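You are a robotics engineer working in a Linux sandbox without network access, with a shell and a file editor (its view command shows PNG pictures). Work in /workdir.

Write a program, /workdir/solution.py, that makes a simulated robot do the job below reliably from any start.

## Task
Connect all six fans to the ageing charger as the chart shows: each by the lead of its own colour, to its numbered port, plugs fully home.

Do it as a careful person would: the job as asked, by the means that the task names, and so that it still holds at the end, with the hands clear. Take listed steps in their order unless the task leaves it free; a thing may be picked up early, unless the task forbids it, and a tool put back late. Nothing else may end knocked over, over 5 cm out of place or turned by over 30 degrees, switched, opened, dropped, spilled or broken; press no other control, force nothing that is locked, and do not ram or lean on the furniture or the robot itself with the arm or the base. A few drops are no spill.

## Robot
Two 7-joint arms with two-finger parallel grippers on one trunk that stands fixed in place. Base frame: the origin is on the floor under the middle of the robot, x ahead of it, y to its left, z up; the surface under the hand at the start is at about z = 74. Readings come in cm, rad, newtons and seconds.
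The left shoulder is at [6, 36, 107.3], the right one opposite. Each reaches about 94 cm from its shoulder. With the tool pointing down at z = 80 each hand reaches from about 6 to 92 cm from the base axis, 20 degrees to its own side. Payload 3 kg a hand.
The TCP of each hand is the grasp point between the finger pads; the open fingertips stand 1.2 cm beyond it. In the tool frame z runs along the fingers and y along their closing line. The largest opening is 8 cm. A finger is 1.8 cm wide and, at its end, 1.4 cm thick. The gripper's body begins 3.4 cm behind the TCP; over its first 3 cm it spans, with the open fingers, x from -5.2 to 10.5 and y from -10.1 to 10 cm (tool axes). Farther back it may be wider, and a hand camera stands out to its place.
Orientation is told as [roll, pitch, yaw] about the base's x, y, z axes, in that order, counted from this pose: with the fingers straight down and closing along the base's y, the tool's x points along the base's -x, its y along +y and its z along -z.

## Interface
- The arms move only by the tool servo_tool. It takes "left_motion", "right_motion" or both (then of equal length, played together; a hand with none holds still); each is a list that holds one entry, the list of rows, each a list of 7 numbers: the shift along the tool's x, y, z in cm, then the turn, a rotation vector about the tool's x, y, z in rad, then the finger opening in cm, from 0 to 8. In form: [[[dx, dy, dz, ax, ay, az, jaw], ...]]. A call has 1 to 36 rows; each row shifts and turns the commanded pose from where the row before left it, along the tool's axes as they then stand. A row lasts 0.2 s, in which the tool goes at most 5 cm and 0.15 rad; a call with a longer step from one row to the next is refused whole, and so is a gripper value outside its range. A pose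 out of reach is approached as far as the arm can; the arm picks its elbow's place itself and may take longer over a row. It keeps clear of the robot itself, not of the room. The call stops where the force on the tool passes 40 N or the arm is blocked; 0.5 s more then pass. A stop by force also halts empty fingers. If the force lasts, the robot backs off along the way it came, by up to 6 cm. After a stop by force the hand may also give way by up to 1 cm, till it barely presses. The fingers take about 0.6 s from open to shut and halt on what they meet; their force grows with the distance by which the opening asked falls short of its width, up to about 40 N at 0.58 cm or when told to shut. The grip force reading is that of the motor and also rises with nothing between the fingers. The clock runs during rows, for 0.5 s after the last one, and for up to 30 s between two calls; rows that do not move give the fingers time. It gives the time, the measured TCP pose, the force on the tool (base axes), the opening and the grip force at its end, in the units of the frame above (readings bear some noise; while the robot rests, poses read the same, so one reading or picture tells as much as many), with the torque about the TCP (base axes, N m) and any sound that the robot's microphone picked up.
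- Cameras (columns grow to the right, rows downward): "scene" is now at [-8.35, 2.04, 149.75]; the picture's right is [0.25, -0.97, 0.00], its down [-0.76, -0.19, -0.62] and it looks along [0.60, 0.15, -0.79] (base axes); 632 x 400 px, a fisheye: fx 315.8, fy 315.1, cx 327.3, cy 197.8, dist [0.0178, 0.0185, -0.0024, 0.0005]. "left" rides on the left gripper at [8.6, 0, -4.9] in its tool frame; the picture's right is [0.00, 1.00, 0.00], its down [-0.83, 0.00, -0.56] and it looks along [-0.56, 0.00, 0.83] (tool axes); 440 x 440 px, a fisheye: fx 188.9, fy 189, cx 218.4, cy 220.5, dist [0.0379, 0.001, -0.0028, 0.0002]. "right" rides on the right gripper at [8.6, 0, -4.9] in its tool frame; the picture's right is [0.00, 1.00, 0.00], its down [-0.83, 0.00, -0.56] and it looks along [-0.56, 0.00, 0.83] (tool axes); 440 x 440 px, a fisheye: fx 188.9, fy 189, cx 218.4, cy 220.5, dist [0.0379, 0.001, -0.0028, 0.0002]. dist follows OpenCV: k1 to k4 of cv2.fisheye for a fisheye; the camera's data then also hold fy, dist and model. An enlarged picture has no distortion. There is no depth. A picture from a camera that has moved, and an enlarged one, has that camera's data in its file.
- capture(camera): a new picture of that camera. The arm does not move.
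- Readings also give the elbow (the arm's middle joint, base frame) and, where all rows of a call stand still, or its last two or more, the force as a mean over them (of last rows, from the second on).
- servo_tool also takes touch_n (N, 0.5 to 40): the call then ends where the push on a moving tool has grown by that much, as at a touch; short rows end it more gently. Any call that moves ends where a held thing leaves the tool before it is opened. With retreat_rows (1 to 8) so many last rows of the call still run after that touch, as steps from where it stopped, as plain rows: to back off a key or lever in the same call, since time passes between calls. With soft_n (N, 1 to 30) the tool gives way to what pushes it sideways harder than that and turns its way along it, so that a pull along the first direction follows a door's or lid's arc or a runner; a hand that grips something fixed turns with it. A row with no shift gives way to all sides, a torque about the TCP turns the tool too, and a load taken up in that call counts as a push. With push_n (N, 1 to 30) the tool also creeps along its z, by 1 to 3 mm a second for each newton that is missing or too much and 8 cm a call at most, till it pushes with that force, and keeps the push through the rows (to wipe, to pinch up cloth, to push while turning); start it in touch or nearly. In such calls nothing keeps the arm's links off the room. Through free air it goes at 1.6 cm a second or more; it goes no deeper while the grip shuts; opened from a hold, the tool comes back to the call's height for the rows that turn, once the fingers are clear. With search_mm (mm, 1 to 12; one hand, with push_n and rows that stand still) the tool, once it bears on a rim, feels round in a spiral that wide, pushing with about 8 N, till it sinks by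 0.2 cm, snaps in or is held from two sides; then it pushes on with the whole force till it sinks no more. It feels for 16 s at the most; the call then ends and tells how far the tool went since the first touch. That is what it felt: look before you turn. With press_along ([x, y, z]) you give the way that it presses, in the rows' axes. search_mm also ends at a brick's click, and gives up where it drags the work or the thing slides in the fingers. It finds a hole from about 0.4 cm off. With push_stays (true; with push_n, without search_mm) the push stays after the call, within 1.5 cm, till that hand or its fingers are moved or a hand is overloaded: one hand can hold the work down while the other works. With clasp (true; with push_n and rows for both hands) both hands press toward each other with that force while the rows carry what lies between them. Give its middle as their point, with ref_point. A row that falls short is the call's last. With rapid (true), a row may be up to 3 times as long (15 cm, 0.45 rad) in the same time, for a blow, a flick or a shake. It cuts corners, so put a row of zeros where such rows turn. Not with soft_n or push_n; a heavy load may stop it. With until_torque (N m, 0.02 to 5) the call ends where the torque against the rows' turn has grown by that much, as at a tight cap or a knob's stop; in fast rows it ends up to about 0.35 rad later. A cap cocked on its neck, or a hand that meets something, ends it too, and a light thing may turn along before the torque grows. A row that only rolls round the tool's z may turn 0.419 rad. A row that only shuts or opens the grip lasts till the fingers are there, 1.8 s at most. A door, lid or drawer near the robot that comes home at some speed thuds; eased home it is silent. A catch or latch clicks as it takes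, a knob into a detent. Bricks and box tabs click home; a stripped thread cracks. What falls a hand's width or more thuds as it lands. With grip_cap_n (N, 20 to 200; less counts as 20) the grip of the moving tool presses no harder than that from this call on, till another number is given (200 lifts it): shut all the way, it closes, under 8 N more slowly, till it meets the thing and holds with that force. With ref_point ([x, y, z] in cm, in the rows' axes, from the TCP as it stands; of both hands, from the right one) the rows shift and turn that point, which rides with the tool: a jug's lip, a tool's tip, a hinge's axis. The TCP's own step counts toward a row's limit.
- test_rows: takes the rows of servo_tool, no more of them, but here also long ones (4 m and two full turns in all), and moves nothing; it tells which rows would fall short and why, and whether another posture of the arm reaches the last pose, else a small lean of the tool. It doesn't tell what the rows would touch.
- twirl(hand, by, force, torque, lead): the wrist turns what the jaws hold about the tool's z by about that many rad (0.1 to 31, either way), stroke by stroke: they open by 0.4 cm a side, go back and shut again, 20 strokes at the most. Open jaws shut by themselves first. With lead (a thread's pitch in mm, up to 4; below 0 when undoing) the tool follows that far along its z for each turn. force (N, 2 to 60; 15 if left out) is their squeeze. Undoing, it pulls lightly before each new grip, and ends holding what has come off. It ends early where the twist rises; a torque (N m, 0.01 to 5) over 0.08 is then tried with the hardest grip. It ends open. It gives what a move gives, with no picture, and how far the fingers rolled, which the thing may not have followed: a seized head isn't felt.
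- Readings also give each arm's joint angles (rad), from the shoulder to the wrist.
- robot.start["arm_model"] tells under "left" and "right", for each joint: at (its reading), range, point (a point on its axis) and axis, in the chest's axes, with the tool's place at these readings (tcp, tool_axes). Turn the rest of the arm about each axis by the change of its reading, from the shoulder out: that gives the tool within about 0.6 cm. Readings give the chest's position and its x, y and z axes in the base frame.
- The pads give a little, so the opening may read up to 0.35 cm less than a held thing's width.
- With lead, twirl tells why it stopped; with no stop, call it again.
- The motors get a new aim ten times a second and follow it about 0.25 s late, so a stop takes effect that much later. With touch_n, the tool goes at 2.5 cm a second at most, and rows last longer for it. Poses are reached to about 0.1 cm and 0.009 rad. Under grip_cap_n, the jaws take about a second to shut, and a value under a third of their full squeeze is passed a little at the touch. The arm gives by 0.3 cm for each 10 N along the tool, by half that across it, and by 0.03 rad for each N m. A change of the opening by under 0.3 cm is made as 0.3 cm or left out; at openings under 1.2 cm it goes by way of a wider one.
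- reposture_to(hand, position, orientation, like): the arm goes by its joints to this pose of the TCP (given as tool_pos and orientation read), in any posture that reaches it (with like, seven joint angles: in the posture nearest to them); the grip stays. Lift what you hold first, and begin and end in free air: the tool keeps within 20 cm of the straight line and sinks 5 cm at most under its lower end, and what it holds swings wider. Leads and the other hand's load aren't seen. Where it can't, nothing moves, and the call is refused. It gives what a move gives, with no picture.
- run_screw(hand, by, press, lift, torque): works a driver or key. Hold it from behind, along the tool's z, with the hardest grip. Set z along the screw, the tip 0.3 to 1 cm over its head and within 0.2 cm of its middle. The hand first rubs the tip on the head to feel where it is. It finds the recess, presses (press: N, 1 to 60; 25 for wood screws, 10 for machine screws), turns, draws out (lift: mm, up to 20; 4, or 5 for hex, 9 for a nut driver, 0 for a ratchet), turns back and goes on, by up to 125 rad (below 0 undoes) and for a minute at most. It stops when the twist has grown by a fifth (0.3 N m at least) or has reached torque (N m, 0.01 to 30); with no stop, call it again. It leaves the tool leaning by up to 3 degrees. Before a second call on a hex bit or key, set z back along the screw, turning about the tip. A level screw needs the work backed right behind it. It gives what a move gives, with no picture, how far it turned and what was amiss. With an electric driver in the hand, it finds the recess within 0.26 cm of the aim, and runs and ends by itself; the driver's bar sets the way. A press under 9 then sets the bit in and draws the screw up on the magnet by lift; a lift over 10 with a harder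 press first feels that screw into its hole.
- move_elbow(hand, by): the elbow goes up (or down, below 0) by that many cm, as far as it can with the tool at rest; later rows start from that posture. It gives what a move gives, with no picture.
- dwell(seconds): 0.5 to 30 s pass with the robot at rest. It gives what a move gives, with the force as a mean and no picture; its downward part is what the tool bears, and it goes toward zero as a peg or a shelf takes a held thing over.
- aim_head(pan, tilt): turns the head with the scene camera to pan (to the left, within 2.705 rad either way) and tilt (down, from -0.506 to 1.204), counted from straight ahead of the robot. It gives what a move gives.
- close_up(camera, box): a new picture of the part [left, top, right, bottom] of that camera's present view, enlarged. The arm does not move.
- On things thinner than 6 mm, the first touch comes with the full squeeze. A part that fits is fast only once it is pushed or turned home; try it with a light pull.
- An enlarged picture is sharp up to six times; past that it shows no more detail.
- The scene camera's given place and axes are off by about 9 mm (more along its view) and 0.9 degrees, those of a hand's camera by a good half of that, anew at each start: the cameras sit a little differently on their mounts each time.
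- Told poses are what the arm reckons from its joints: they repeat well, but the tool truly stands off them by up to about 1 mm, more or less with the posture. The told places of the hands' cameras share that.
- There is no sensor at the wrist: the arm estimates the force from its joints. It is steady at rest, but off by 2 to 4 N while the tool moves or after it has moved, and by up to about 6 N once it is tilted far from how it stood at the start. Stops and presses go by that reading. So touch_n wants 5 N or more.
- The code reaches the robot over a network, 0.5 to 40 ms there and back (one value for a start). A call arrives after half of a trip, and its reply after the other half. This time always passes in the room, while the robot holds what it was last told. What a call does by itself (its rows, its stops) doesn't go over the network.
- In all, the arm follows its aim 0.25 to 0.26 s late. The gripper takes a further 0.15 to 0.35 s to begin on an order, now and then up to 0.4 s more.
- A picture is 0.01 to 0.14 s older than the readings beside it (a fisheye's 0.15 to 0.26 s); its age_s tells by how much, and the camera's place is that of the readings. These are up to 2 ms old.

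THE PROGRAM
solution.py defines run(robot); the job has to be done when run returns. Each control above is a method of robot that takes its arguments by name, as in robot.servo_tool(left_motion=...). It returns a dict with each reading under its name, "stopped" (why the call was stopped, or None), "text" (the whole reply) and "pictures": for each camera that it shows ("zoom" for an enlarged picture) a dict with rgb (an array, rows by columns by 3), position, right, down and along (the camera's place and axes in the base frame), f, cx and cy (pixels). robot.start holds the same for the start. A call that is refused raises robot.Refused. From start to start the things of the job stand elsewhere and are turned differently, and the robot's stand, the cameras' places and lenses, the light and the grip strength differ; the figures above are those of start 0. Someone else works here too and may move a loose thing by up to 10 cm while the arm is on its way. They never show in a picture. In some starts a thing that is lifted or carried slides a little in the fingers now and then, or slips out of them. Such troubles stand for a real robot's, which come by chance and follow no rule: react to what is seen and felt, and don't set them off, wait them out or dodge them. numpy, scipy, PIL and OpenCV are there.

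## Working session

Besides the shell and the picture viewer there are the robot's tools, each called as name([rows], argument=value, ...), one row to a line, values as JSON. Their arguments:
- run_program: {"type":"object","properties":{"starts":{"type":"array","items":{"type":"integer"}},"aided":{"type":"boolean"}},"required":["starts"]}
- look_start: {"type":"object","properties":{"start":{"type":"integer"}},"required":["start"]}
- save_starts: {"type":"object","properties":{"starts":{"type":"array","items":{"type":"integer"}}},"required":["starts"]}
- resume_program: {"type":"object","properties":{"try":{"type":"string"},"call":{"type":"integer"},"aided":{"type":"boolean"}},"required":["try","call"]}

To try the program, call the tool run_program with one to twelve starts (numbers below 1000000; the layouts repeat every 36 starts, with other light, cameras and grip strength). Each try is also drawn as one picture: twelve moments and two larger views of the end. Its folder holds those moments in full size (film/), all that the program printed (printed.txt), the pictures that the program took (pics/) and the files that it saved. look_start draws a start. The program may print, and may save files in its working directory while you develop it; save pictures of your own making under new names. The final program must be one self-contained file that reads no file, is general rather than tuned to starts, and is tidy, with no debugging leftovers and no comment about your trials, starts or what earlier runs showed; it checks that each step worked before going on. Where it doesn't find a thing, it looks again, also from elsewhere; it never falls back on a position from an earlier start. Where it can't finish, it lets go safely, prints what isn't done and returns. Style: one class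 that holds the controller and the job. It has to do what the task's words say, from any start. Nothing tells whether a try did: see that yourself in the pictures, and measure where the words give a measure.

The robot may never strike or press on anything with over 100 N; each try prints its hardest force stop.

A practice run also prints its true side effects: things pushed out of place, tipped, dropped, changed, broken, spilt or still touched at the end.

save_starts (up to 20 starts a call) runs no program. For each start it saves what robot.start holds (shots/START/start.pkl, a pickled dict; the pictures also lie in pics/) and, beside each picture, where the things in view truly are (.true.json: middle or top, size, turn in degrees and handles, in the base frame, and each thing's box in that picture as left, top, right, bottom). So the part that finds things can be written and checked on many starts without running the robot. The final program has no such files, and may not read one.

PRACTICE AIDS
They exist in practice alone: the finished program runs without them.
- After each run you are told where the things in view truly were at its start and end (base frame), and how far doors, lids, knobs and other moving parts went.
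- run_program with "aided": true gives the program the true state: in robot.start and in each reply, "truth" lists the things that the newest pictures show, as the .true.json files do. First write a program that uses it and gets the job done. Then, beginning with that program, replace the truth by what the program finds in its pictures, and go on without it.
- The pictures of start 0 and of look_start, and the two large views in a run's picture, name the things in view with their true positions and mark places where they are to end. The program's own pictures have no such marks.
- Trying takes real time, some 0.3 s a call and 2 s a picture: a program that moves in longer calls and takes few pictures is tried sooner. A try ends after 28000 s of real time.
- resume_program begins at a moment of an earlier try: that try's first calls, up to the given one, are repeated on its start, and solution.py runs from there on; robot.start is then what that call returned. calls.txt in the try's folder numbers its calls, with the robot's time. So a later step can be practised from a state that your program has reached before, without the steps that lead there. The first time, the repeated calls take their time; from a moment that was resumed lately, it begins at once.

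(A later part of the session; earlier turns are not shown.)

```bash
cd /workdir; cat runs/063_start442/notes.txt runs/064_start379/notes.txt runs/065_start370/notes.txt | cut -c1-160 | grep -v "=====\|stopped\|corner"
```

```text
1112 #820 inspect ('purple', 'narrow') right 1.0 [-21.528  22.303   0.932] [-0.776  0.231  1.997]
1112 #820 how (-1, 0.4, 0.8, 0.12, 8)
1121 #823 touch [ 0.    -0.298 -0.223] [1.4 0.8 2. ] 2.0
1123 #825 rolled [ 0.021 -0.483  0.762] [-0.1 -2.6  7.9] 1.96
1124 #827 rolled [ 0.041 -1.022  0.734] [1.5 0.  7.1] 2.02
1126 #829 rolled [ 0.021 -1.206  0.16 ] [-2.3 -1.9  6.1] 1.93
1139 #839 inspect ('purple', 'narrow') right 0.987 [-21.604  22.036   0.804] [0.01  0.174 2.124]
602 #458 inspect ('pink', 'wide') right 0.996 [ -6.455 -40.931   0.796] [ 1.532 -0.003 -0.384]
602 #458 how (-1, 0.4, 0.8, 0.12, 8)
608 #461 touch [ 0.013 -0.054  0.086] [-0.6 -0.4  1.4] 2.4
610 #463 rolled [0.028 0.355 1.74 ] [-2.4  2.1  9.1] 2.36
612 #465 rolled [ 0.07  -0.102  1.78 ] [-2.8  2.6  9.2] 2.36
613 #467 rolled [ 0.114 -0.712  1.711] [-1.3 -0.7  7.6] 2.4
615 #469 rolled [ 0.063 -1.142  1.17 ] [-0.6  0.1  2.1] 2.4
617 #471 rolled [ 0.074 -1.43   0.86 ] [-1.8  1.3  8.4] 2.36
619 #473 rolled [ 0.122 -2.005  0.721] [-0.9 -1.8  5.3] 2.4
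620 #475 rolled [ 0.101 -2.263  0.514] [-2.4  1.7  8.3] 2.44
622 #477 rolled [ 0.134 -2.551  0.543] [-0.1  3.8  8.3] 2.48
624 #479 rolled [ 0.179 -3.061  0.553] [0.8 3.4 7.4] 2.48
626 #481 rolled [ 0.179 -3.461  0.543] [1.2 3.7 6.7] 2.48
627 #483 rolled [ 0.167 -3.832  0.573] [2.3 4.5 8. ] 2.48
637 #493 inspect ('pink', 'wide') right 1.0 [ -6.272 -40.936   0.916] [ 1.543  0.091 -0.531]
637 #493 how (-1, 0.4, 0.8, 0.12, 8)
643 #496 touch [-0.004 -0.019 -0.059] [ 0.2 -1.7  0.6] 2.4
645 #498 rolled [-0.004  0.432  1.718] [-0.5  2.1  8.7] 2.36
647 #500 rolled [ 0.058 -0.148  1.779] [ 1.  -0.6  7. ] 2.4
648 #502 rolled [ 0.082 -0.783  1.679] [-0.8 -3.   7.4] 2.4
650 #504 rolled [-0.011 -1.138  1.011] [0.  0.6 1.5] 2.4
652 #506 rolled [ 0.004 -1.317  0.881] [-1.   2.8  8.5] 2.36
654 #508 rolled [ 0.063 -2.073  0.613] [-1.9 -1.6  3.9] 2.44
655 #510 rolled [-0.005 -2.106  0.184] [1.  4.2 8.2] 2.32
665 #520 inspect ('pink', 'wide') right 0.982 [ -6.763 -41.029   0.923] [ 1.546  0.099 -0.587]
665 #520 how (1, 0.4, 0.8, 0.12, 8)
672 #523 touch [-0.002  0.027 -0.029] [ 0.9 -0.5  2.1] 2.4
674 #525 rolled [-0.007 -0.194  1.767] [-5.1  0.1  9.5] 2.36
675 #527 rolled [0.062 0.356 1.788] [ 0.  -2.1  7.3] 2.4
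677 #529 rolled [0.086 0.866 1.69 ] [ 1.7 -0.4  6.5] 2.4
679 #531 rolled [-0.015  1.112  0.917] [-1.7  1.   4. ] 2.4
680 #533 rolled [0.056 1.538 0.916] [-0.7 -0.5  6. ] 2.4
682 #535 rolled [0.103 1.992 0.878] [ 0.8 -0.9  6.4] 2.4
684 #537 rolled [0.003 2.248 0.176] [-3.8 -1.6  7.3] 2.36
694 #547 inspect ('pink', 'wide') right 1.0 [ -6.118 -40.209   0.811] [-0.007  0.284 -0.983]
889 #665 inspect ('pink', 'narrow') right 0.995 [-25.137  -8.695   0.824] [-1.524  0.161  1.188]
889 #665 how (-1, 0.4, 0.8, 0.12, 8)
897 #668 touch [ 0.032 -0.099 -0.169] [ 0.3 -0.3  1.8] 1.99
898 #670 rolled [0.028 0.19  1.28 ] [-4.  -2.4 10.5] 1.9
900 #672 rolled [ 0.077 -0.409  1.341] [-1.5 -2.5  8.9] 1.99
902 #674 rolled [ 0.104 -0.882  1.181] [ 1.1 -1.5  5.1] 2.04
904 #676 rolled [ 0.035 -1.165  0.189] [ 1.  -0.4  2.6] 1.97
914 #686 inspect ('pink', 'narrow') right 0.968 [-25.251  -8.12    0.691] [-1.433  0.026  1.259]
914 #686 how (-1, 0.4, 0.8, 0.12, 8)
922 #689 touch [-0.011 -0.041 -0.053] [-0.1 -1.   2.2] 1.99
923 #691 rolled [0.041 0.051 1.328] [-1.8  0.6  7. ] 1.92
925 #693 rolled [ 0.085 -0.515  1.31 ] [ 1.2 -0.4  7.3] 1.99
927 #695 rolled [ 0.147 -0.958  1.06 ] [ 2.2 -0.4  3.3] 2.04
929 #697 rolled [ 0.042 -1.253  0.679] [-0.6 -1.5  7.2] 1.99
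930 #699 rolled [ 0.047 -1.566  0.389] [-2.   0.   6.1] 1.94
932 #701 rolled [ 0.089 -1.833  0.377] [-8.1  1.4  9.9] 1.8
934 #703 rolled [ 0.076 -2.244  0.396] [-9.1  3.2  9.3] 1.78
936 #705 rolled [ 0.072 -2.665  0.356] [-10.1   2.8   9.9] 1.75
937 #707 rolled [ 0.063 -3.142  0.356] [-9.3  2.8 10.4] 1.78
939 #709 rolled [ 0.089 -3.648  0.386] [-7.8  1.8  8.6] 1.8
941 #711 rolled [ 0.077 -4.065  0.347] [-7.6  2.   8.8] 1.8
954 #723 inspect ('pink', 'narrow') right 0.942 [-21.831  -7.674   0.707] [-0.262  0.117  0.883]
```

```bash
cd /workdir && ls && wc -l src/* && cat src/50_grasp.py
```

```text
ba0.py
base.py
body.py
brief.py
build.sh
dev.py
devjob.py
devtail.py
ed.py
final.py
job.py
lv.py
mkfinal.py
mkres.py
mv.py
pics
runs
shots
show.py
solution.py
src
start0
t1.py
t10.py
t11.py
t12.py
t13.py
t14.py
t2.py
t3.py
t4.py
t5.py
t6.py
t7.py
t8.py
t9.py
tmp
   97 src/00_head.py
  219 src/10_arms.py
  201 src/20_survey.py
  168 src/30_find.py
  132 src/40_fit.py
  321 src/50_grasp.py
  189 src/60_insert.py
  142 src/70_job.py
 1469 total

    # ---------------------------------------------------------------- what lies round a plug

    def strands(self, views, plug, key):
        """For each colour, the points round a plug at which the views agree on a cable or another plug."""
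        heights = np.arange(-1.5, 6, 0.16)
        points = placed(levelled(plug, 0), grid(np.arange(-8.5, 5, CELL), np.arange(-6, 6, CELL), heights))
        labels = []
        for view in views:
            label = np.pad(self.labels(view, plug, key), 1, constant_values=UNSEEN)
            pixels = np.clip(self.project(view, points).round() + 1, 0, np.array(label.shape[::-1]) - 1).astype(int)
            labels.append(label[pixels[..., 1], pixels[..., 0]])
        labels = np.array(labels)
        excused = ((labels == UNSEEN) & (heights < 4)) | ((labels != BARE) & (heights < plug[2, 3] - TABLE_Z + 0.2))
        before_face = self.on_bench(points)[..., 0] < -0.5
        found = {}
        for index, colour in enumerate(COLOURS):
            votes = labels == index
            agreed = (votes | excused | ((labels == ITSELF) & (colour == key[0]))).all(0)
            taken = before_face & (votes.sum(0) > 1) & agreed
            runs = ndimage.label(taken, np.pad(np.ones((1, 1, 3)), ((1, 1), (1, 1), (0, 0))))[0][taken] - 1
            middles = np.array([np.bincount(runs, axis) / np.bincount(runs) for axis in points[taken].T]).T
            found[colour] = middles[(np.bincount(runs) > 1) & (middles[:, 2] > TABLE_Z - 0.3)]
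        return found

    @staticmethod
    def follow_cable(points, plug, kind):
        """Poses along the cable that leaves a plug, and which of the points lie on it."""
        course = [plug @ pose(x=-PLUG_SIZE[kind][0] / 2 - back) for back in (0.1, 0.7)]
        while len(course) < 12:
            near = points[np.linalg.norm((points - placed(course[-1], [-0.7, 0, 0])) * [1, 1, 0.6], axis=1) < 0.5]
            if len(near) < 3:
                break
            x, y, z = course[-2][:3, 3] - near.mean(0)
            course.append(pose(*near.mean(0), pitch=-np.arctan2(z, np.hypot(x, y)), yaw=np.arctan2(y, x)))
        gaps = np.linalg.norm((points[:, None] - np.array(course)[:, :3, 3]) * [1, 1, 0.6], axis=2)
        return course[3::2], gaps.min(1) < 0.65

    def other_plugs(self, view, key):
        """Points on the loose plugs round a plug, with their metal, which looks much like the table."""
        middle, span, points = self.on_bench(self.plugs[key][:3, 3]), np.arange(-7, 7, 0.15), []
        for colour in filter(self.loose_ends, COLOURS):
            found = self.spot_plugs([view], colour, self.loose_ends(colour), middle[0] + span, middle[1] + span)
            for (_, kind), plug in found.items():
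                length, width, height = np.array(PLUG_SIZE[kind]) / 2
                if colour != key[0] or np.linalg.norm((plug - self.plugs[key])[:2, 3]) > 1.1:
                    xs, ys = np.arange(-length, length + METAL[kind], CELL), np.arange(-width, width, CELL)
                    points.append(self.box(plug, xs, ys, [height - 0.3]))
        return points

    def surroundings(self, views, key):
        """Places to hold a plug's own cable by, and the points of all else that lies or hangs round it."""
        strands = self.strands(views, self.plugs[key], key)
        course, own = self.follow_cable(strands[key[0]], self.plugs[key], key[1])
        strands[key[0]] = strands[key[0]][~own]
        return course, np.concatenate([*strands.values(), *self.other_plugs(views[0], key)])

    # ---------------------------------------------------------------- picking up and laying down

    def neighbours(self, key):
        """The plugs whose ports are so near that they leave no room for a finger."""
        return {other for other, port in self.ports.items() if 0 < abs(self.ports[key][1, 3] - port[1, 3]) < 4}

    def has_neighbour(self, key):
        return bool(self.neighbours(key) & self.seated)

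    def holds_for(self, key):
        """Where along the plug the fingers may stand while it goes in, the best place first."""
        if key[1] == "narrow":
            return -0.8, -0.4, -1.2, -0.1, -1.55
        return (REAR_HOLD,) if self.has_neighbour(key) else (-1.1, -0.7, -1.4, -0.3, REAR_HOLD)

    def home(self, key):
        """The pose of a plug that is fully in its port."""
        return self.bench @ self.ports[key] @ pose(x=RECESS[key[1]] - PLUG_SIZE[key[1]][0] / 2)

    def reaches_port(self, hand, key):
        return self.overreach(hand, self.home(key) @ pose(self.holds_for(key)[0] + 0.5, 0, 1)) < 1

    def body_clears(self, target):
        """Whether the gripper's hub, rail and camera keep off the table, the charger, the fans and the seated plugs."""
        solids = [self.box(self.bench, [0, 1.5], np.arange(-31, 31.1, 0.5), [7.3])]
        for key in self.seated:
            length, width, height = np.array(PLUG_SIZE[key[1]]) / 2
            solids.append(self.box(self.home(key), [-length, 0], [-width, width], [height]))
            solids.append(self.box(self.home(key), [-length - 0.8], [0], [0.25]))
        x, y, z = placed(inverse(target), np.concatenate(solids)).T
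        hub, rail = (np.hypot(x, y) < 5.6) & (z > 4.05), (np.abs(x) < 2) & (np.abs(y) < 10.4) & (z > 3)
        camera = (x < 0) & (x > -11) & (np.abs(y) < 3.5) & (z > 3)
        lowest = self.box(target, [-10.5, 2], [-10, 10], [3.2])[:, 2].min()
        return not (hub | rail | camera).any() and lowest > TABLE_Z + 1.2

    def can_stand(self, hand, target):
        return self.overreach(hand, target) < 1 and self.wrist_turns(hand, target) and self.body_clears(target)

    def finger_pose(self, place, height, tip, skew, lean, on_cable):
        """The hand's pose round a place on a plug or its cable, with the fingertips that far over its underside."""
        _, pitch, yaw = angles(place)
        target = pose(*place[:3, 3], pitch=pitch * lean, yaw=yaw + skew) @ pose(z=FINGER_TIP + tip - height / 2)
        lowest = self.box(target, [-FINGER_WIDTH / 2, FINGER_WIDTH / 2], [0], [-FINGER_TIP])[:, 2].min() - TABLE_Z
        if place[2, 3] < TABLE_Z + 0.5:
            return pose(z=(0.05 if on_cable else tip) - lowest) @ target
        return pose(z=max(0, tip - lowest) - 0.2 * on_cable) @ target

    def grips(self, hand, key, course):
        """All ways to take a plug: (place along it, cost, hand's pose, width to hold, whether it can go in so)."""
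        plug = self.plugs[key]
        holds = self.holds_for(key) if self.reaches_port(hand, key) and abs(angles(plug)[0]) < ON_EDGE else ()
        size = np.abs(plug[2, [[2, 1], [1, 2]]]) @ PLUG_SIZE[key[1]][1:] / np.hypot(*plug[2, 1:3])
        places = {along: (plug @ pose(x=along), *size) for along in holds + (-0.5, 0.2, -1.2, 0.9, REAR_HOLD)}
        places.update({-3.0 - index: (place, 0.6, 0.5) for index, place in enumerate(course)})
        for along, tip, skew, lean in itertools.product(places, (LOW_TIP, HIGH_TIP), SKEWS, (1, 0.6, 0)):
            place, width, height = places[along]
            on_cable, by_rear = along < REAR_HOLD, along < -1.5
            too_skew = abs(skew) > 0.7 and abs(along) > 0.6 and not on_cable
            if too_skew or (by_rear and tip == HIGH_TIP) or (on_cable and lean):
                continue
            target = self.finger_pose(place, height, tip, skew, lean, on_cable)
            if not self.can_stand(hand, target):
                continue
            slant = abs(angles(place)[1]) * (1 - lean)
            direct = along in holds and abs(skew) < (0.2 if along == REAR_HOLD else 0.4) and slant < 0.16
            if direct:
                cost = 0.1 * holds.index(along) + (6 if by_rear else 2) * abs(skew) + slant
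            else:
                cost = 2 + 0.1 * abs(along + 0.5) + on_cable * -along / 3 + 1.4 * abs(skew)
            cost += 0.8 * (tip == HIGH_TIP) + 0.01 * (1 - lean)
            yield along, cost, target, width / np.cos(skew) + FINGER_WIDTH * abs(np.tan(skew)), direct

    def choose_grip(self, hand, key, course, others):
        """The least crowded way to take a plug: (place along it, hand's pose, opening, whether it can go in so)."""
        low = others[others[:, 2] < self.plugs[key][2, 3] + PLUG_SIZE[key[1]][2] / 2 + 0.25]
        thickness, choices = FINGER_THICKNESS + 0.15 * len(self.barred[key]), []
        for along, cost, target, across, direct in self.grips(hand, key, course):
            cost += sum(np.interp(abs(along - failed), [0.3, 1.2], [3, 0]) for failed in self.barred[key])
            x, y, z = placed(inverse(target), low).T
            beside = (np.abs(x) < FINGER_WIDTH / 2 + 0.05) & (z > -FINGER_TIP - 0.08)
            for play in (0.4, 0.22):
                hit = (beside & (np.abs(y) < across / 2 + play + thickness)).sum() * CELL ** 2
                crowding = min(6 * hit, 3 + hit)
                choices.append((cost + crowding + 0.2 * (play < 0.3), along, target, across + 2 * play, direct))
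        best = min(choices, key=lambda choice: choice[0], default=None)
        self.note("grip", best and (round(best[0], 2), float(best[1]), round(best[2][2, 3] - TABLE_Z - FINGER_TIP, 2), round(best[3], 2), best[4], angles(inverse(self.plugs[key]) @ best[2])))
        return best and best[1:]

    def way_in(self, over, opening, others):
        """Where the shut fingers can come down to push aside the cables that hang over a plug; None if none does."""
        x, y, z = placed(inverse(over), others).T
        x, y = x[z > -FINGER_TIP - 0.1], y[z > -FINGER_TIP - 0.1]

        def crowding(ahead, aside, gap):
            beside = np.abs(x - ahead) < FINGER_WIDTH / 2 + 0.4
            return (beside & (np.abs(y - aside) < gap / 2 + FINGER_THICKNESS + 0.25)).sum()

        if crowding(0, 0, opening) < 4:
            return None
        shifts = sorted(grid(np.arange(-4, 3.1, 0.5), np.arange(-4, 4.1, 0.5)).reshape(-1, 2),
                        key=lambda shift: np.linalg.norm(shift) + 0.5 * crowding(*shift, 0))
        return next(filter(self.body_clears, (over @ pose(*shift) for shift in shifts)), over)

    def top(self, key):
        """The height of a loose plug's upper edge over the table."""
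        return self.plugs[key][2, 3] - TABLE_Z + np.abs(self.plugs[key][2, 1:3]) @ PLUG_SIZE[key[1]][1:] / 2

    def topple(self, hand, key, course, others):
        """Rolls a plug that stands on edge flat under a fingertip; returns whether there was room for that."""
        level, roll = levelled(self.plugs[key], self.top(key) + FINGER_TIP + 0.5), angles(self.plugs[key])[0]
        bend = sum(placed(inverse(level), place[:3, 3])[1] for place in course[:4])
        side = np.copysign(1, roll if abs(roll) < 1.2 else bend)
        _, width, height = PLUG_SIZE[key[1]]
        over = level @ pose(-0.2, -side * 0.9)
        end = levelled(over, FINGER_TIP + height - 0.15) @ pose(y=side * 1.45 * width)
        self.note("topple", side, bend, [(self.can_stand(hand, at), self.way_in(at, 0, others) is None) for at in (over, end)])
        if not all(self.can_stand(hand, at) and self.way_in(at, 0, others) is None for at in (over, end)):
            return False
        if not self.move(hand, lifted(over, SAFE_HEIGHT), over @ pose(z=2), over, jaw=0, step=3, settle=2):
            self.move(hand, levelled(over, FINGER_TIP + 0.5), step=0.2, touch_n=6, settle=1, pressing=True)
            pressed = self.aim[hand] @ pose(z=-0.15)
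            brink = pressed @ pose(y=side * 0.8 * width)
            self.move(hand, pressed, brink, end, step=0.1, touch_n=22, settle=STILL, pressing=True)
            self.note("toppled", (inverse(end) @ self.hand_pose(hand))[:3, 3], self.force(hand))
        self.move(hand, pose(z=1.5) @ self.aim[hand], self.raised(hand, SAFE_HEIGHT), step=1.5)
        return True

    def take(self, hand, key, target, opening, others):
        """Comes down round a plug and shuts the fingers on it; returns whether they hold something."""
        over = lifted(pose(z=0.5) @ target, self.top(key) + FINGER_TIP + 0.2)
        entry = self.way_in(over, opening, others)
        self.note("entry", None if entry is None else (inverse(over) @ entry)[:2, 3])
        first, jaw = (over, opening) if entry is None else (entry, 0)
        if self.move(hand, lifted(first, SAFE_HEIGHT), first @ pose(z=5.5), jaw=jaw, settle=1):
            return False
        if self.move(hand, first @ pose(z=1.5), first @ pose(z=0.5), first, step=2, settle=1 + (entry is None)):
            return False
        if entry is not None and (self.move(hand, over, step=0.8, settle=1) or self.ease_open(hand, opening)):
            return False
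        lag = pose(*(over - self.hand_pose(hand))[:3, 3])
        self.move(hand, lag @ target, step=0.2, touch_n=7, settle=1, pressing=True)
        short = (inverse(target) @ self.hand_pose(hand))[2, 3]
        self.note("down", lag[:3, 3], (inverse(target) @ self.hand_pose(hand))[:3, 3])
        return short < 0.45 and self.set_jaw(hand, 0) > 0.12

    def lift_out(self, hand, key, others):
        """Lifts a plug, drawing it back first from under any cable; returns why it was stopped, or None."""
        tip = placed(inverse(self.aim[hand]) @ self.plugs[key], [PLUG_SIZE[key[1]][0] / 2 + METAL[key[1]], 0, 0])
        x, y, z = placed(inverse(self.aim[hand]), others).T
        over = x[(x > -0.5) & (x < tip[0] + 0.3) & (np.abs(y - tip[1]) < 0.8) & (z > tip[2] + 0.6)]
        start = pose(z=0.7) @ self.aim[hand]
        back = start @ pose(x=-min(tip[0] + 0.6 - over.min(), 4.5)) if len(over) > 3 else start
        back = back if self.can_stand(hand, back) else start
        self.note("unhook", (inverse(start) @ back)[0, 3])
        return self.move(hand, start, back, lifted(back, CARRY_HEIGHT), step=1.5, pressing=True)

    def hooked_side(self, hand):
        """The side of the finger that has a cable lying across its pad or its link, or zero."""
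        sides, half = (1, -1), self.state[hand + "_grip_width"] / 2
        along, out = grid(np.arange(-0.6, 0.55, 0.1), np.arange(0.15, 2.7, 0.05)).reshape(-1, 2).T
        bands = [np.stack([along, side * (half + out), np.interp(out, [1.2, 2.7], [PAD_TOP, 2])], 1) for side in sides]
        view = self.close_up(hand, placed(self.hand_pose(hand), bands))
        bright, tint = (self.seen_at(view, placed(view["hand"], bands), layer) for layer in self.tints(view))
        hues = [self.hue_match(tint, 3.0, colour) for colour in COLOURS if colour != "white"]
        coloured = (np.max(hues, 0) > 0.5) & (bright > 25)
        white = bright > np.median(bright[:, out > 1.3], 1).max() * np.where(out < 0.68, 0.85, 1.6)
        covered = (coloured | white).mean(1)
        self.note("pads", covered)
        return sides[covered.argmax()] if covered.max() > 0.02 else 0

    def rise(self, hand):
        """Lifts the empty hand, and tips off any cable that has caught on a finger."""
        self.move(hand, pose(z=1.5) @ self.aim[hand], self.raised(hand, SAFE_HEIGHT), step=2.5)
        back = np.clip(self.on_bench(self.aim[hand][:3, 3])[0] + 16, 0, 8)
        unturn = pose(yaw=-np.clip(angles(self.aim[hand])[2], -0.6, 0.6))
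        start = self.drawn_back(self.aim[hand], back) @ unturn
        for roll, height in TIPS:
            side = self.hooked_side(hand)
            if not side:
                break
            upright = levelled(start, height) @ pose(y=side * 3)
            self.move(hand, self.raised(hand, height), upright @ pose(roll=side * roll), jaw=8, step=1.5, settle=STILL)
            self.move(hand, upright, settle=2)
            self.in_doubt = True

    def let_go(self, hand):
        self.ease_open(hand, self.state[hand + "_grip_width"] + 0.92)
        self.rise(hand)

    def anchor(self, view, key, xs, ys):
        """Follows a loose plug's cable over the table; returns the point that it gets to and the length up to there."""
        frame, cell, spots = self.bench @ pose(z=0.5), xs[1] - xs[0], grid(xs, ys)
        mask = self.top_view([view], lambda view: view["masks"][key[0]], frame, xs, ys)
        lead = ndimage.binary_dilation(mask > 0.15, iterations=2)
        plug = self.on_plane(view, self.project(view, self.plugs[key][:3, 3]), frame[:3, 3], frame[:3, 2])
        away = np.linalg.norm(spots - placed(inverse(frame), plug)[:2], axis=2)
        front = reached = away <= away.min() + 1
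        length = 1.0
        for step in range(int(17 / cell)):
            stride = ndimage.generate_binary_structure(2, 1 + step % 2)
            grown = ndimage.binary_dilation(reached, stride) & lead & ~reached
            if grown.any():
                front, reached, length = grown, reached | grown, length + cell
        return spots[front][away[front].argmax()], length

    def trail(self, key, target):
        """How far ahead of the fingers a plug lies once they have shut at this pose."""
        x, y, _ = placed(inverse(target), self.plugs[key][:3, 3])
        return np.copysign(np.hypot(x, y), x)

    def free_spot(self, hand, key, target):
        """Where the hand can lay a plug taken at this pose: clear of others, its cable drawn rather than pushed."""
        plug, cell = self.plugs[key], 0.25
        here = self.on_bench(plug[:3, 3])
        self.hover(hand, placed(self.bench, [min(here[0] - 10, -20), here[1], 26]))
        view = self.read_table(self.close_up(hand, self.box(self.bench, [-28, -2], here[1] + np.array([-17, 17]), [0])))
        xs, ys = np.arange(-36, -0.5, cell), np.arange(-46, 46, cell)
        anchor, length = self.anchor(view, key, xs, ys)
        tangled = abs(angles(plug)[0]) > 0.4 or here[2] > 2
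        others = view["clutter"] * (1 - 0.8 * cv2.dilate(view["masks"][key[0]], np.ones((5, 5))))
        layers = [self.top_view([view], lambda _: others, self.bench @ pose(z=z), xs, ys) for z in (0.3, 0.8, 2.2)]
        clutter = np.abs(layers).mean(0)
        spots = grid(xs + 1, ys)
        x, y = np.moveaxis(spots, -1, 0)

        def distance(point):
            return np.linalg.norm(spots - point[:2], axis=2)

        near, far = (ndimage.uniform_filter(clutter, size, mode="constant", cval=1) for size in ((16, 24), (24, 32)))
        cost = np.interp(x, [-12, -7], [1, 0.5]) * (50 * near + 12 * far)
        cost += sum(4 * np.exp(-(distance(self.on_bench(self.plugs[other][:3, 3])) / 4) ** 2)
                    for other in self.plugs if other != key)
        cost += sum(4 * np.exp(-(distance(point) / 5) ** 2) for point in self.awkward[key])
        self.awkward[key].append(here)
        cost += 0.22 * distance(here) + 0.03 * np.abs(y - self.ports[key][1, 3])
        cost += 0.6 * np.maximum(length + 7 * tangled - distance(anchor), 0) + 0.3 * np.maximum(-22 - x, 0)
        cost[(x > -7) | (distance(self.ports[key[0], ENDS[key[1] == "wide"]][:, 3]) > 38)] = np.inf
        leeway = np.interp(x, [-18, -12, -7], [np.pi if abs(angles(plug)[0]) > ON_EDGE else 1.2, 1.2, 0.5])
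        yaws = np.clip(np.arctan2(y - anchor[1], x - anchor[0]), -leeway, leeway)
        pitch = np.clip(angles(plug)[1], 0, 0.4)
        takers = [taker for taker in HANDS if self.reaches_port(taker, key)] or HANDS
        self.note("anchor", anchor, length, tangled)
        self.note("keep", dict(plugs=dict(self.plugs), key=key, target=target, seated=set(self.seated)))
        for index in np.argsort(cost, axis=None)[:6000]:
            spot = self.bench @ pose(x.flat[index], y.flat[index], LAY_HEIGHT, yaw=yaws.flat[index])
            next_grips = [pose(x=0.8) @ pose(*spot[:3, 3], pitch=pitch, yaw=yaw) @ pose(x=-0.8)
                          for yaw in (angles(spot)[2], np.clip(angles(plug)[2], -1.3, 1.3))]
            rest = spot @ pose(x=-self.trail(key, target))
            can_take = (all(self.can_stand(taker, grip) for grip in next_grips) for taker in takers)
            if self.can_stand(hand, rest) and any(can_take):
                return rest
        return levelled(target, LAY_HEIGHT)

    def lay_down(self, hand, target):
        """Carries what the hand holds over the hanging cables to a pose on the table, and leaves it there."""
        while not self.body_clears(target):
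            target = self.drawn_back(target, 0.5)
        self.note("lay", self.on_bench(target[:3, 3]), angles(target)[2])
        way = self.raised(hand, CARRY_HEIGHT), lifted(target, CARRY_HEIGHT), lifted(target, LAY_HEIGHT + 2.5)
        if not self.move(hand, *way, step=1.5, turn=0.1):
            self.move(hand, pose(z=0.4) @ target, step=0.3, touch_n=7, settle=1, pressing=True)
        if self.state[hand + "_grip_width"] < 0.6:
            self.set_jaw(hand, 4.5)
        self.let_go(hand)
```

```bash
cd /workdir && cat t12.py && cat src/70_job.py
```

```text
def scoop(self, hand, key, side, reach, play, lean, push):
    plug, (length, width, height) = self.plugs[key], PLUG_SIZE[key[1]]
    level = levelled(plug @ pose(x=-0.2), 0)
    corners = placed(inverse(level) @ plug, grid([-0.2], np.array([-1, 1]) * (width / 2 - ROUNDING), np.array([-1, 1]) * (height / 2 - ROUNDING)).reshape(-1, 3))
    corner = corners[(corners[:, 2] - 0.5 * side * corners[:, 1]).argmax()] + [0, 0, ROUNDING]
    self.note("corner", corner)
    touch = level @ pose(0, *corner[1:], roll=-side * lean) @ pose(0, -side * (reach + (width + play) / 2), FINGER_TIP)
    over = pose(z=0.4) @ touch
    self.set_jaw(hand, 3.5)
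    self.move(hand, lifted(over, SAFE_HEIGHT), pose(z=3) @ over, pose(z=1) @ over, over, jaw=width + play, settle=3)
    lag = pose(*(over - self.hand_pose(hand))[:3, 3])
    self.move(hand, pose(z=-1.2) @ lag @ over, step=0.2, touch_n=6, settle=1, pressing=True)
    self.note("touch", (inverse(touch) @ self.hand_pose(hand))[:3, 3], self.force(hand), self.state[hand + "_grip_width"])
    self.close_up(hand, self.box(plug, [-3, 2], [-3, 3], [0]))
    for part in range(11):
        self.aim[hand] = self.hand_pose(hand)
        self.move(hand, pose(*level[:3, 1] * 0.45 * side) @ self.aim[hand], step=0.1, push_n=push, settle=1, pressing=True)
        edge = (inverse(level) @ self.hand_pose(hand) @ pose(0, side * (width + play) / 2, -FINGER_TIP))[:3, 3]
        self.note("rolled", edge, self.force(hand), self.state[hand + "_grip_width"])
        self.close_up(hand, self.box(plug @ pose(y=0), [-3, 2], [-3, 3], [0]))
        if edge[2] < 0.35:
            break
    self.aim[hand] = self.hand_pose(hand)
    self.move(hand, pose(z=1.5) @ self.aim[hand], self.raised(hand, SAFE_HEIGHT), step=2.5)


def run(robot):
    job = Dev.resumed(robot, BLOB)
    job.posture = {"left": [0.269, -0.077, 0.087, 2.147, 0.007, 1.07, 0.353], "right": [0.045, -0.096, 0.054, 2.204, 0.005, 1.035, 0.098]}
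    key = job.next_plug()
    try:
        for how in HOW + (None,):
            job.note("=====", key)
            if job.inspect(key) is None or how is None or abs(angles(job.plugs[key])[0]) < 0.3:
                break
            job.note("how", how)
            scoop(job, job.active, key, *how)
    finally:
        job.dump()


HOW = ((-1, 0.4, 0.8, 0.12, 8), (-1, 0.4, 0.8, 0.12, 8), (1, 0.4, 0.8, 0.12, 8))

    # ---------------------------------------------------------------- the job

    def choose_hand(self, key):
        def cost(hand):
            grip = levelled(self.plugs[key], LAY_HEIGHT) @ pose(x=self.holds_for(key)[0])
            pick, port = self.overreach(hand, grip), self.overreach(hand, self.home(key))
            faults = 40 * (self.unable.get(key) == hand) + 20 * (pick > 0.8)
            faults += 15 * (not self.wrist_turns(hand, grip)) + 10 * (not self.reaches_port(hand, key))
            return faults + max(pick, port, -4) - 1.5 * (hand == self.active) + 0.01 * port

        return min(HANDS, key=cost)

    def hindrance(self, key, other):
        """How much plugging in one plug will drag another about, or hang a cable in the way of taking it."""
        port, plug = self.ports[key][:2, 3], inverse(self.bench) @ self.plugs[key]
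        way = placed(plug, [-20, 0, 0])[:2] - port
        share = np.linspace(0, 1, 25)[:, None]
        end = way * 22 / np.linalg.norm(way)
        cable = port + (1 - share) ** 2 * [-3, 0] + 2 * share * (1 - share) * [-13, 0] + share ** 2 * end
        grip = placed(inverse(self.bench) @ self.plugs[other], [-1, 0, 0])[:2]
        gap = np.linalg.norm(cable - grip, axis=1).min()
        hangs = np.exp(-(gap / 3.5) ** 2) * np.interp(grip[0], [-14, -9], [2.5, 0.7])
        if key[0] == other[0]:
            drags = 0.13 * max(abs(port[1] - plug[1, 3]) - 5, 0) + 0.3 * (key[1] == "wide")
        else:
            drags = 0.3 * ((grip[1] - port[1]) * (grip[1] - plug[1, 3]) < 0)
        return hangs + drags * np.interp(grip[0], [-13, -7], [0.8, 1.5])

    def next_plug(self):
        """The first plug of the order that hangs the fewest cables over plugs that are still loose."""
        keys = frozenset(key for key in self.plugs if self.attempts[key] < ATTEMPTS)
        hindrance = {pair: self.hindrance(*pair) for pair in itertools.permutations(keys, 2)}
        neighbours = {key: self.neighbours(key) for key in keys}

        def cost(first, rest):
            hemmed_in = len(neighbours[first] - rest) == 2
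            return sum(hindrance[first, other] for other in rest - {first}) + 0.3 * hemmed_in + least(rest - {first})

        @functools.lru_cache(None)
        def least(rest):
            return min((cost(first, rest) for first in rest), default=0)

        def bother(key):
            other_hand = self.choose_hand(key) != self.active
            return cost(key, keys) + 0.03 * other_hand + 0.7 * max(self.attempts[key] - 3, 0)

        return min(sorted(keys), default=None, key=bother)

    def search_table(self):
        """Looks over the table while a loose plug's place is unknown."""
        for hand in sorted(HANDS, key=lambda hand: hand != self.active):
            if len(self.plugs) + len(self.seated) < len(self.ports):
                self.map_leads(self.look_over(hand))

    def connect(self, key):
        """Makes one attempt at a plug: puts it in, or lays it where it is easier to take."""
        self.attempts[key] += 1
        views, hand = self.inspect(key), self.active
        if views is None:
            return
        if np.linalg.norm((self.plugs[key] - self.home(key))[:3, 3]) < 1:
            return self.seat(key)
        course, others = self.surroundings(views, key)
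        self.note("keep", dict(plug=self.plugs[key], key=key, seated=set(self.seated)))
        on_edge = abs(angles(self.plugs[key])[0]) > ON_EDGE
        if on_edge and key not in self.toppled and self.topple(hand, key, course, others):
            return self.toppled.add(key)
        self.toppled.discard(key)
        grip = self.choose_grip(hand, key, course, others)
        self.unable[key] = None if grip else hand
        if grip is None:
            return
        along, target, opening, direct = grip
        rest = levelled(target, LAY_HEIGHT) if direct else self.free_spot(hand, key, target)
        if not self.take(hand, key, target, opening, others):
            self.barred[key].append(along)
            return self.let_go(hand)
        lying = inverse(self.hand_pose(hand)) @ self.plugs[key]
        yaw = np.interp(self.overlap(key[1], lying), [0.5, 1], [angles(lying)[2], 0])
        held = pose(lying[0, 3], np.sin(yaw), lying[2, 3], pitch=angles(lying)[1], yaw=yaw)
        self.note("took", self.state[hand + "_grip_width"], held[:3, 3])
        ready = direct and self.holding(hand, key[1]) and self.fit_to_push(key, held)
        if not self.lift_out(hand, key, others) and ready and self.plug_in(hand, key, held):
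            return self.seat(key)
        self.barred[key] = self.barred[key] + [along] if direct else []
        if self.state[hand + "_grip_width"] < 0.12:
            del self.plugs[key]
            return self.let_go(hand)
        self.plugs[key] = levelled(rest @ pose(x=self.trail(key, target)), 0.4)
        self.lay_down(hand, rest)

    def seat(self, key):
        self.seated.add(key)
        del self.plugs[key]

    def unfinished(self):
        return [key for key in itertools.product(COLOURS, ENDS) if key not in self.seated or key in self.slack]

    def work(self):
        """Presses home what is slack, plugs in all that is loose, and checks the ports."""
        for key, (hand, plug) in self.slack.items():
            self.press_home(hand, key, plug)
        self.search_table()
        while (key := self.next_plug()) is not None:
            self.note("=====", key)
            self.connect(key)
            if self.in_doubt:
                self.check_ports()
            self.search_table()
        self.check_ports()

    def put_down(self, hand):
        """Leaves whatever the hand holds on the table before the bench."""
        if self.jaw[hand] == 0 and self.state[hand + "_grip_width"] > 0.12:
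            self.move(hand, self.drawn_back(self.aim[hand], 2), step=1)
            self.lay_down(hand, levelled(self.aim[hand], LAY_HEIGHT))
        else:
            self.let_go(hand)

    def guarded(self, step):
        """Runs a step of the job; if that breaks off, the hand at work lets go safely."""
        try:
            return step()
        except Exception as trouble:
            self.note("TROUBLE", __import__("traceback").format_exc())
            print(f"A step broke off: {trouble!r}")
                self.put_down(self.active)
            return False

    def run(self):
        if any(self.guarded(self.survey) for _ in range(3)):
            for _ in range(ROUNDS):
                if any(self.attempts[key] < ATTEMPTS for key in self.unfinished()):
                    self.guarded(self.work)
        if self.active:
            self.guarded(functools.partial(self.park, self.active))
        for colour, kind in self.unfinished():
            print(f"Not done: the {colour} lead is not fully home in {'the charger' if kind == 'wide' else 'its fan'}.")
        if not self.unfinished():
            print("All six fans are connected as the chart shows.")
```

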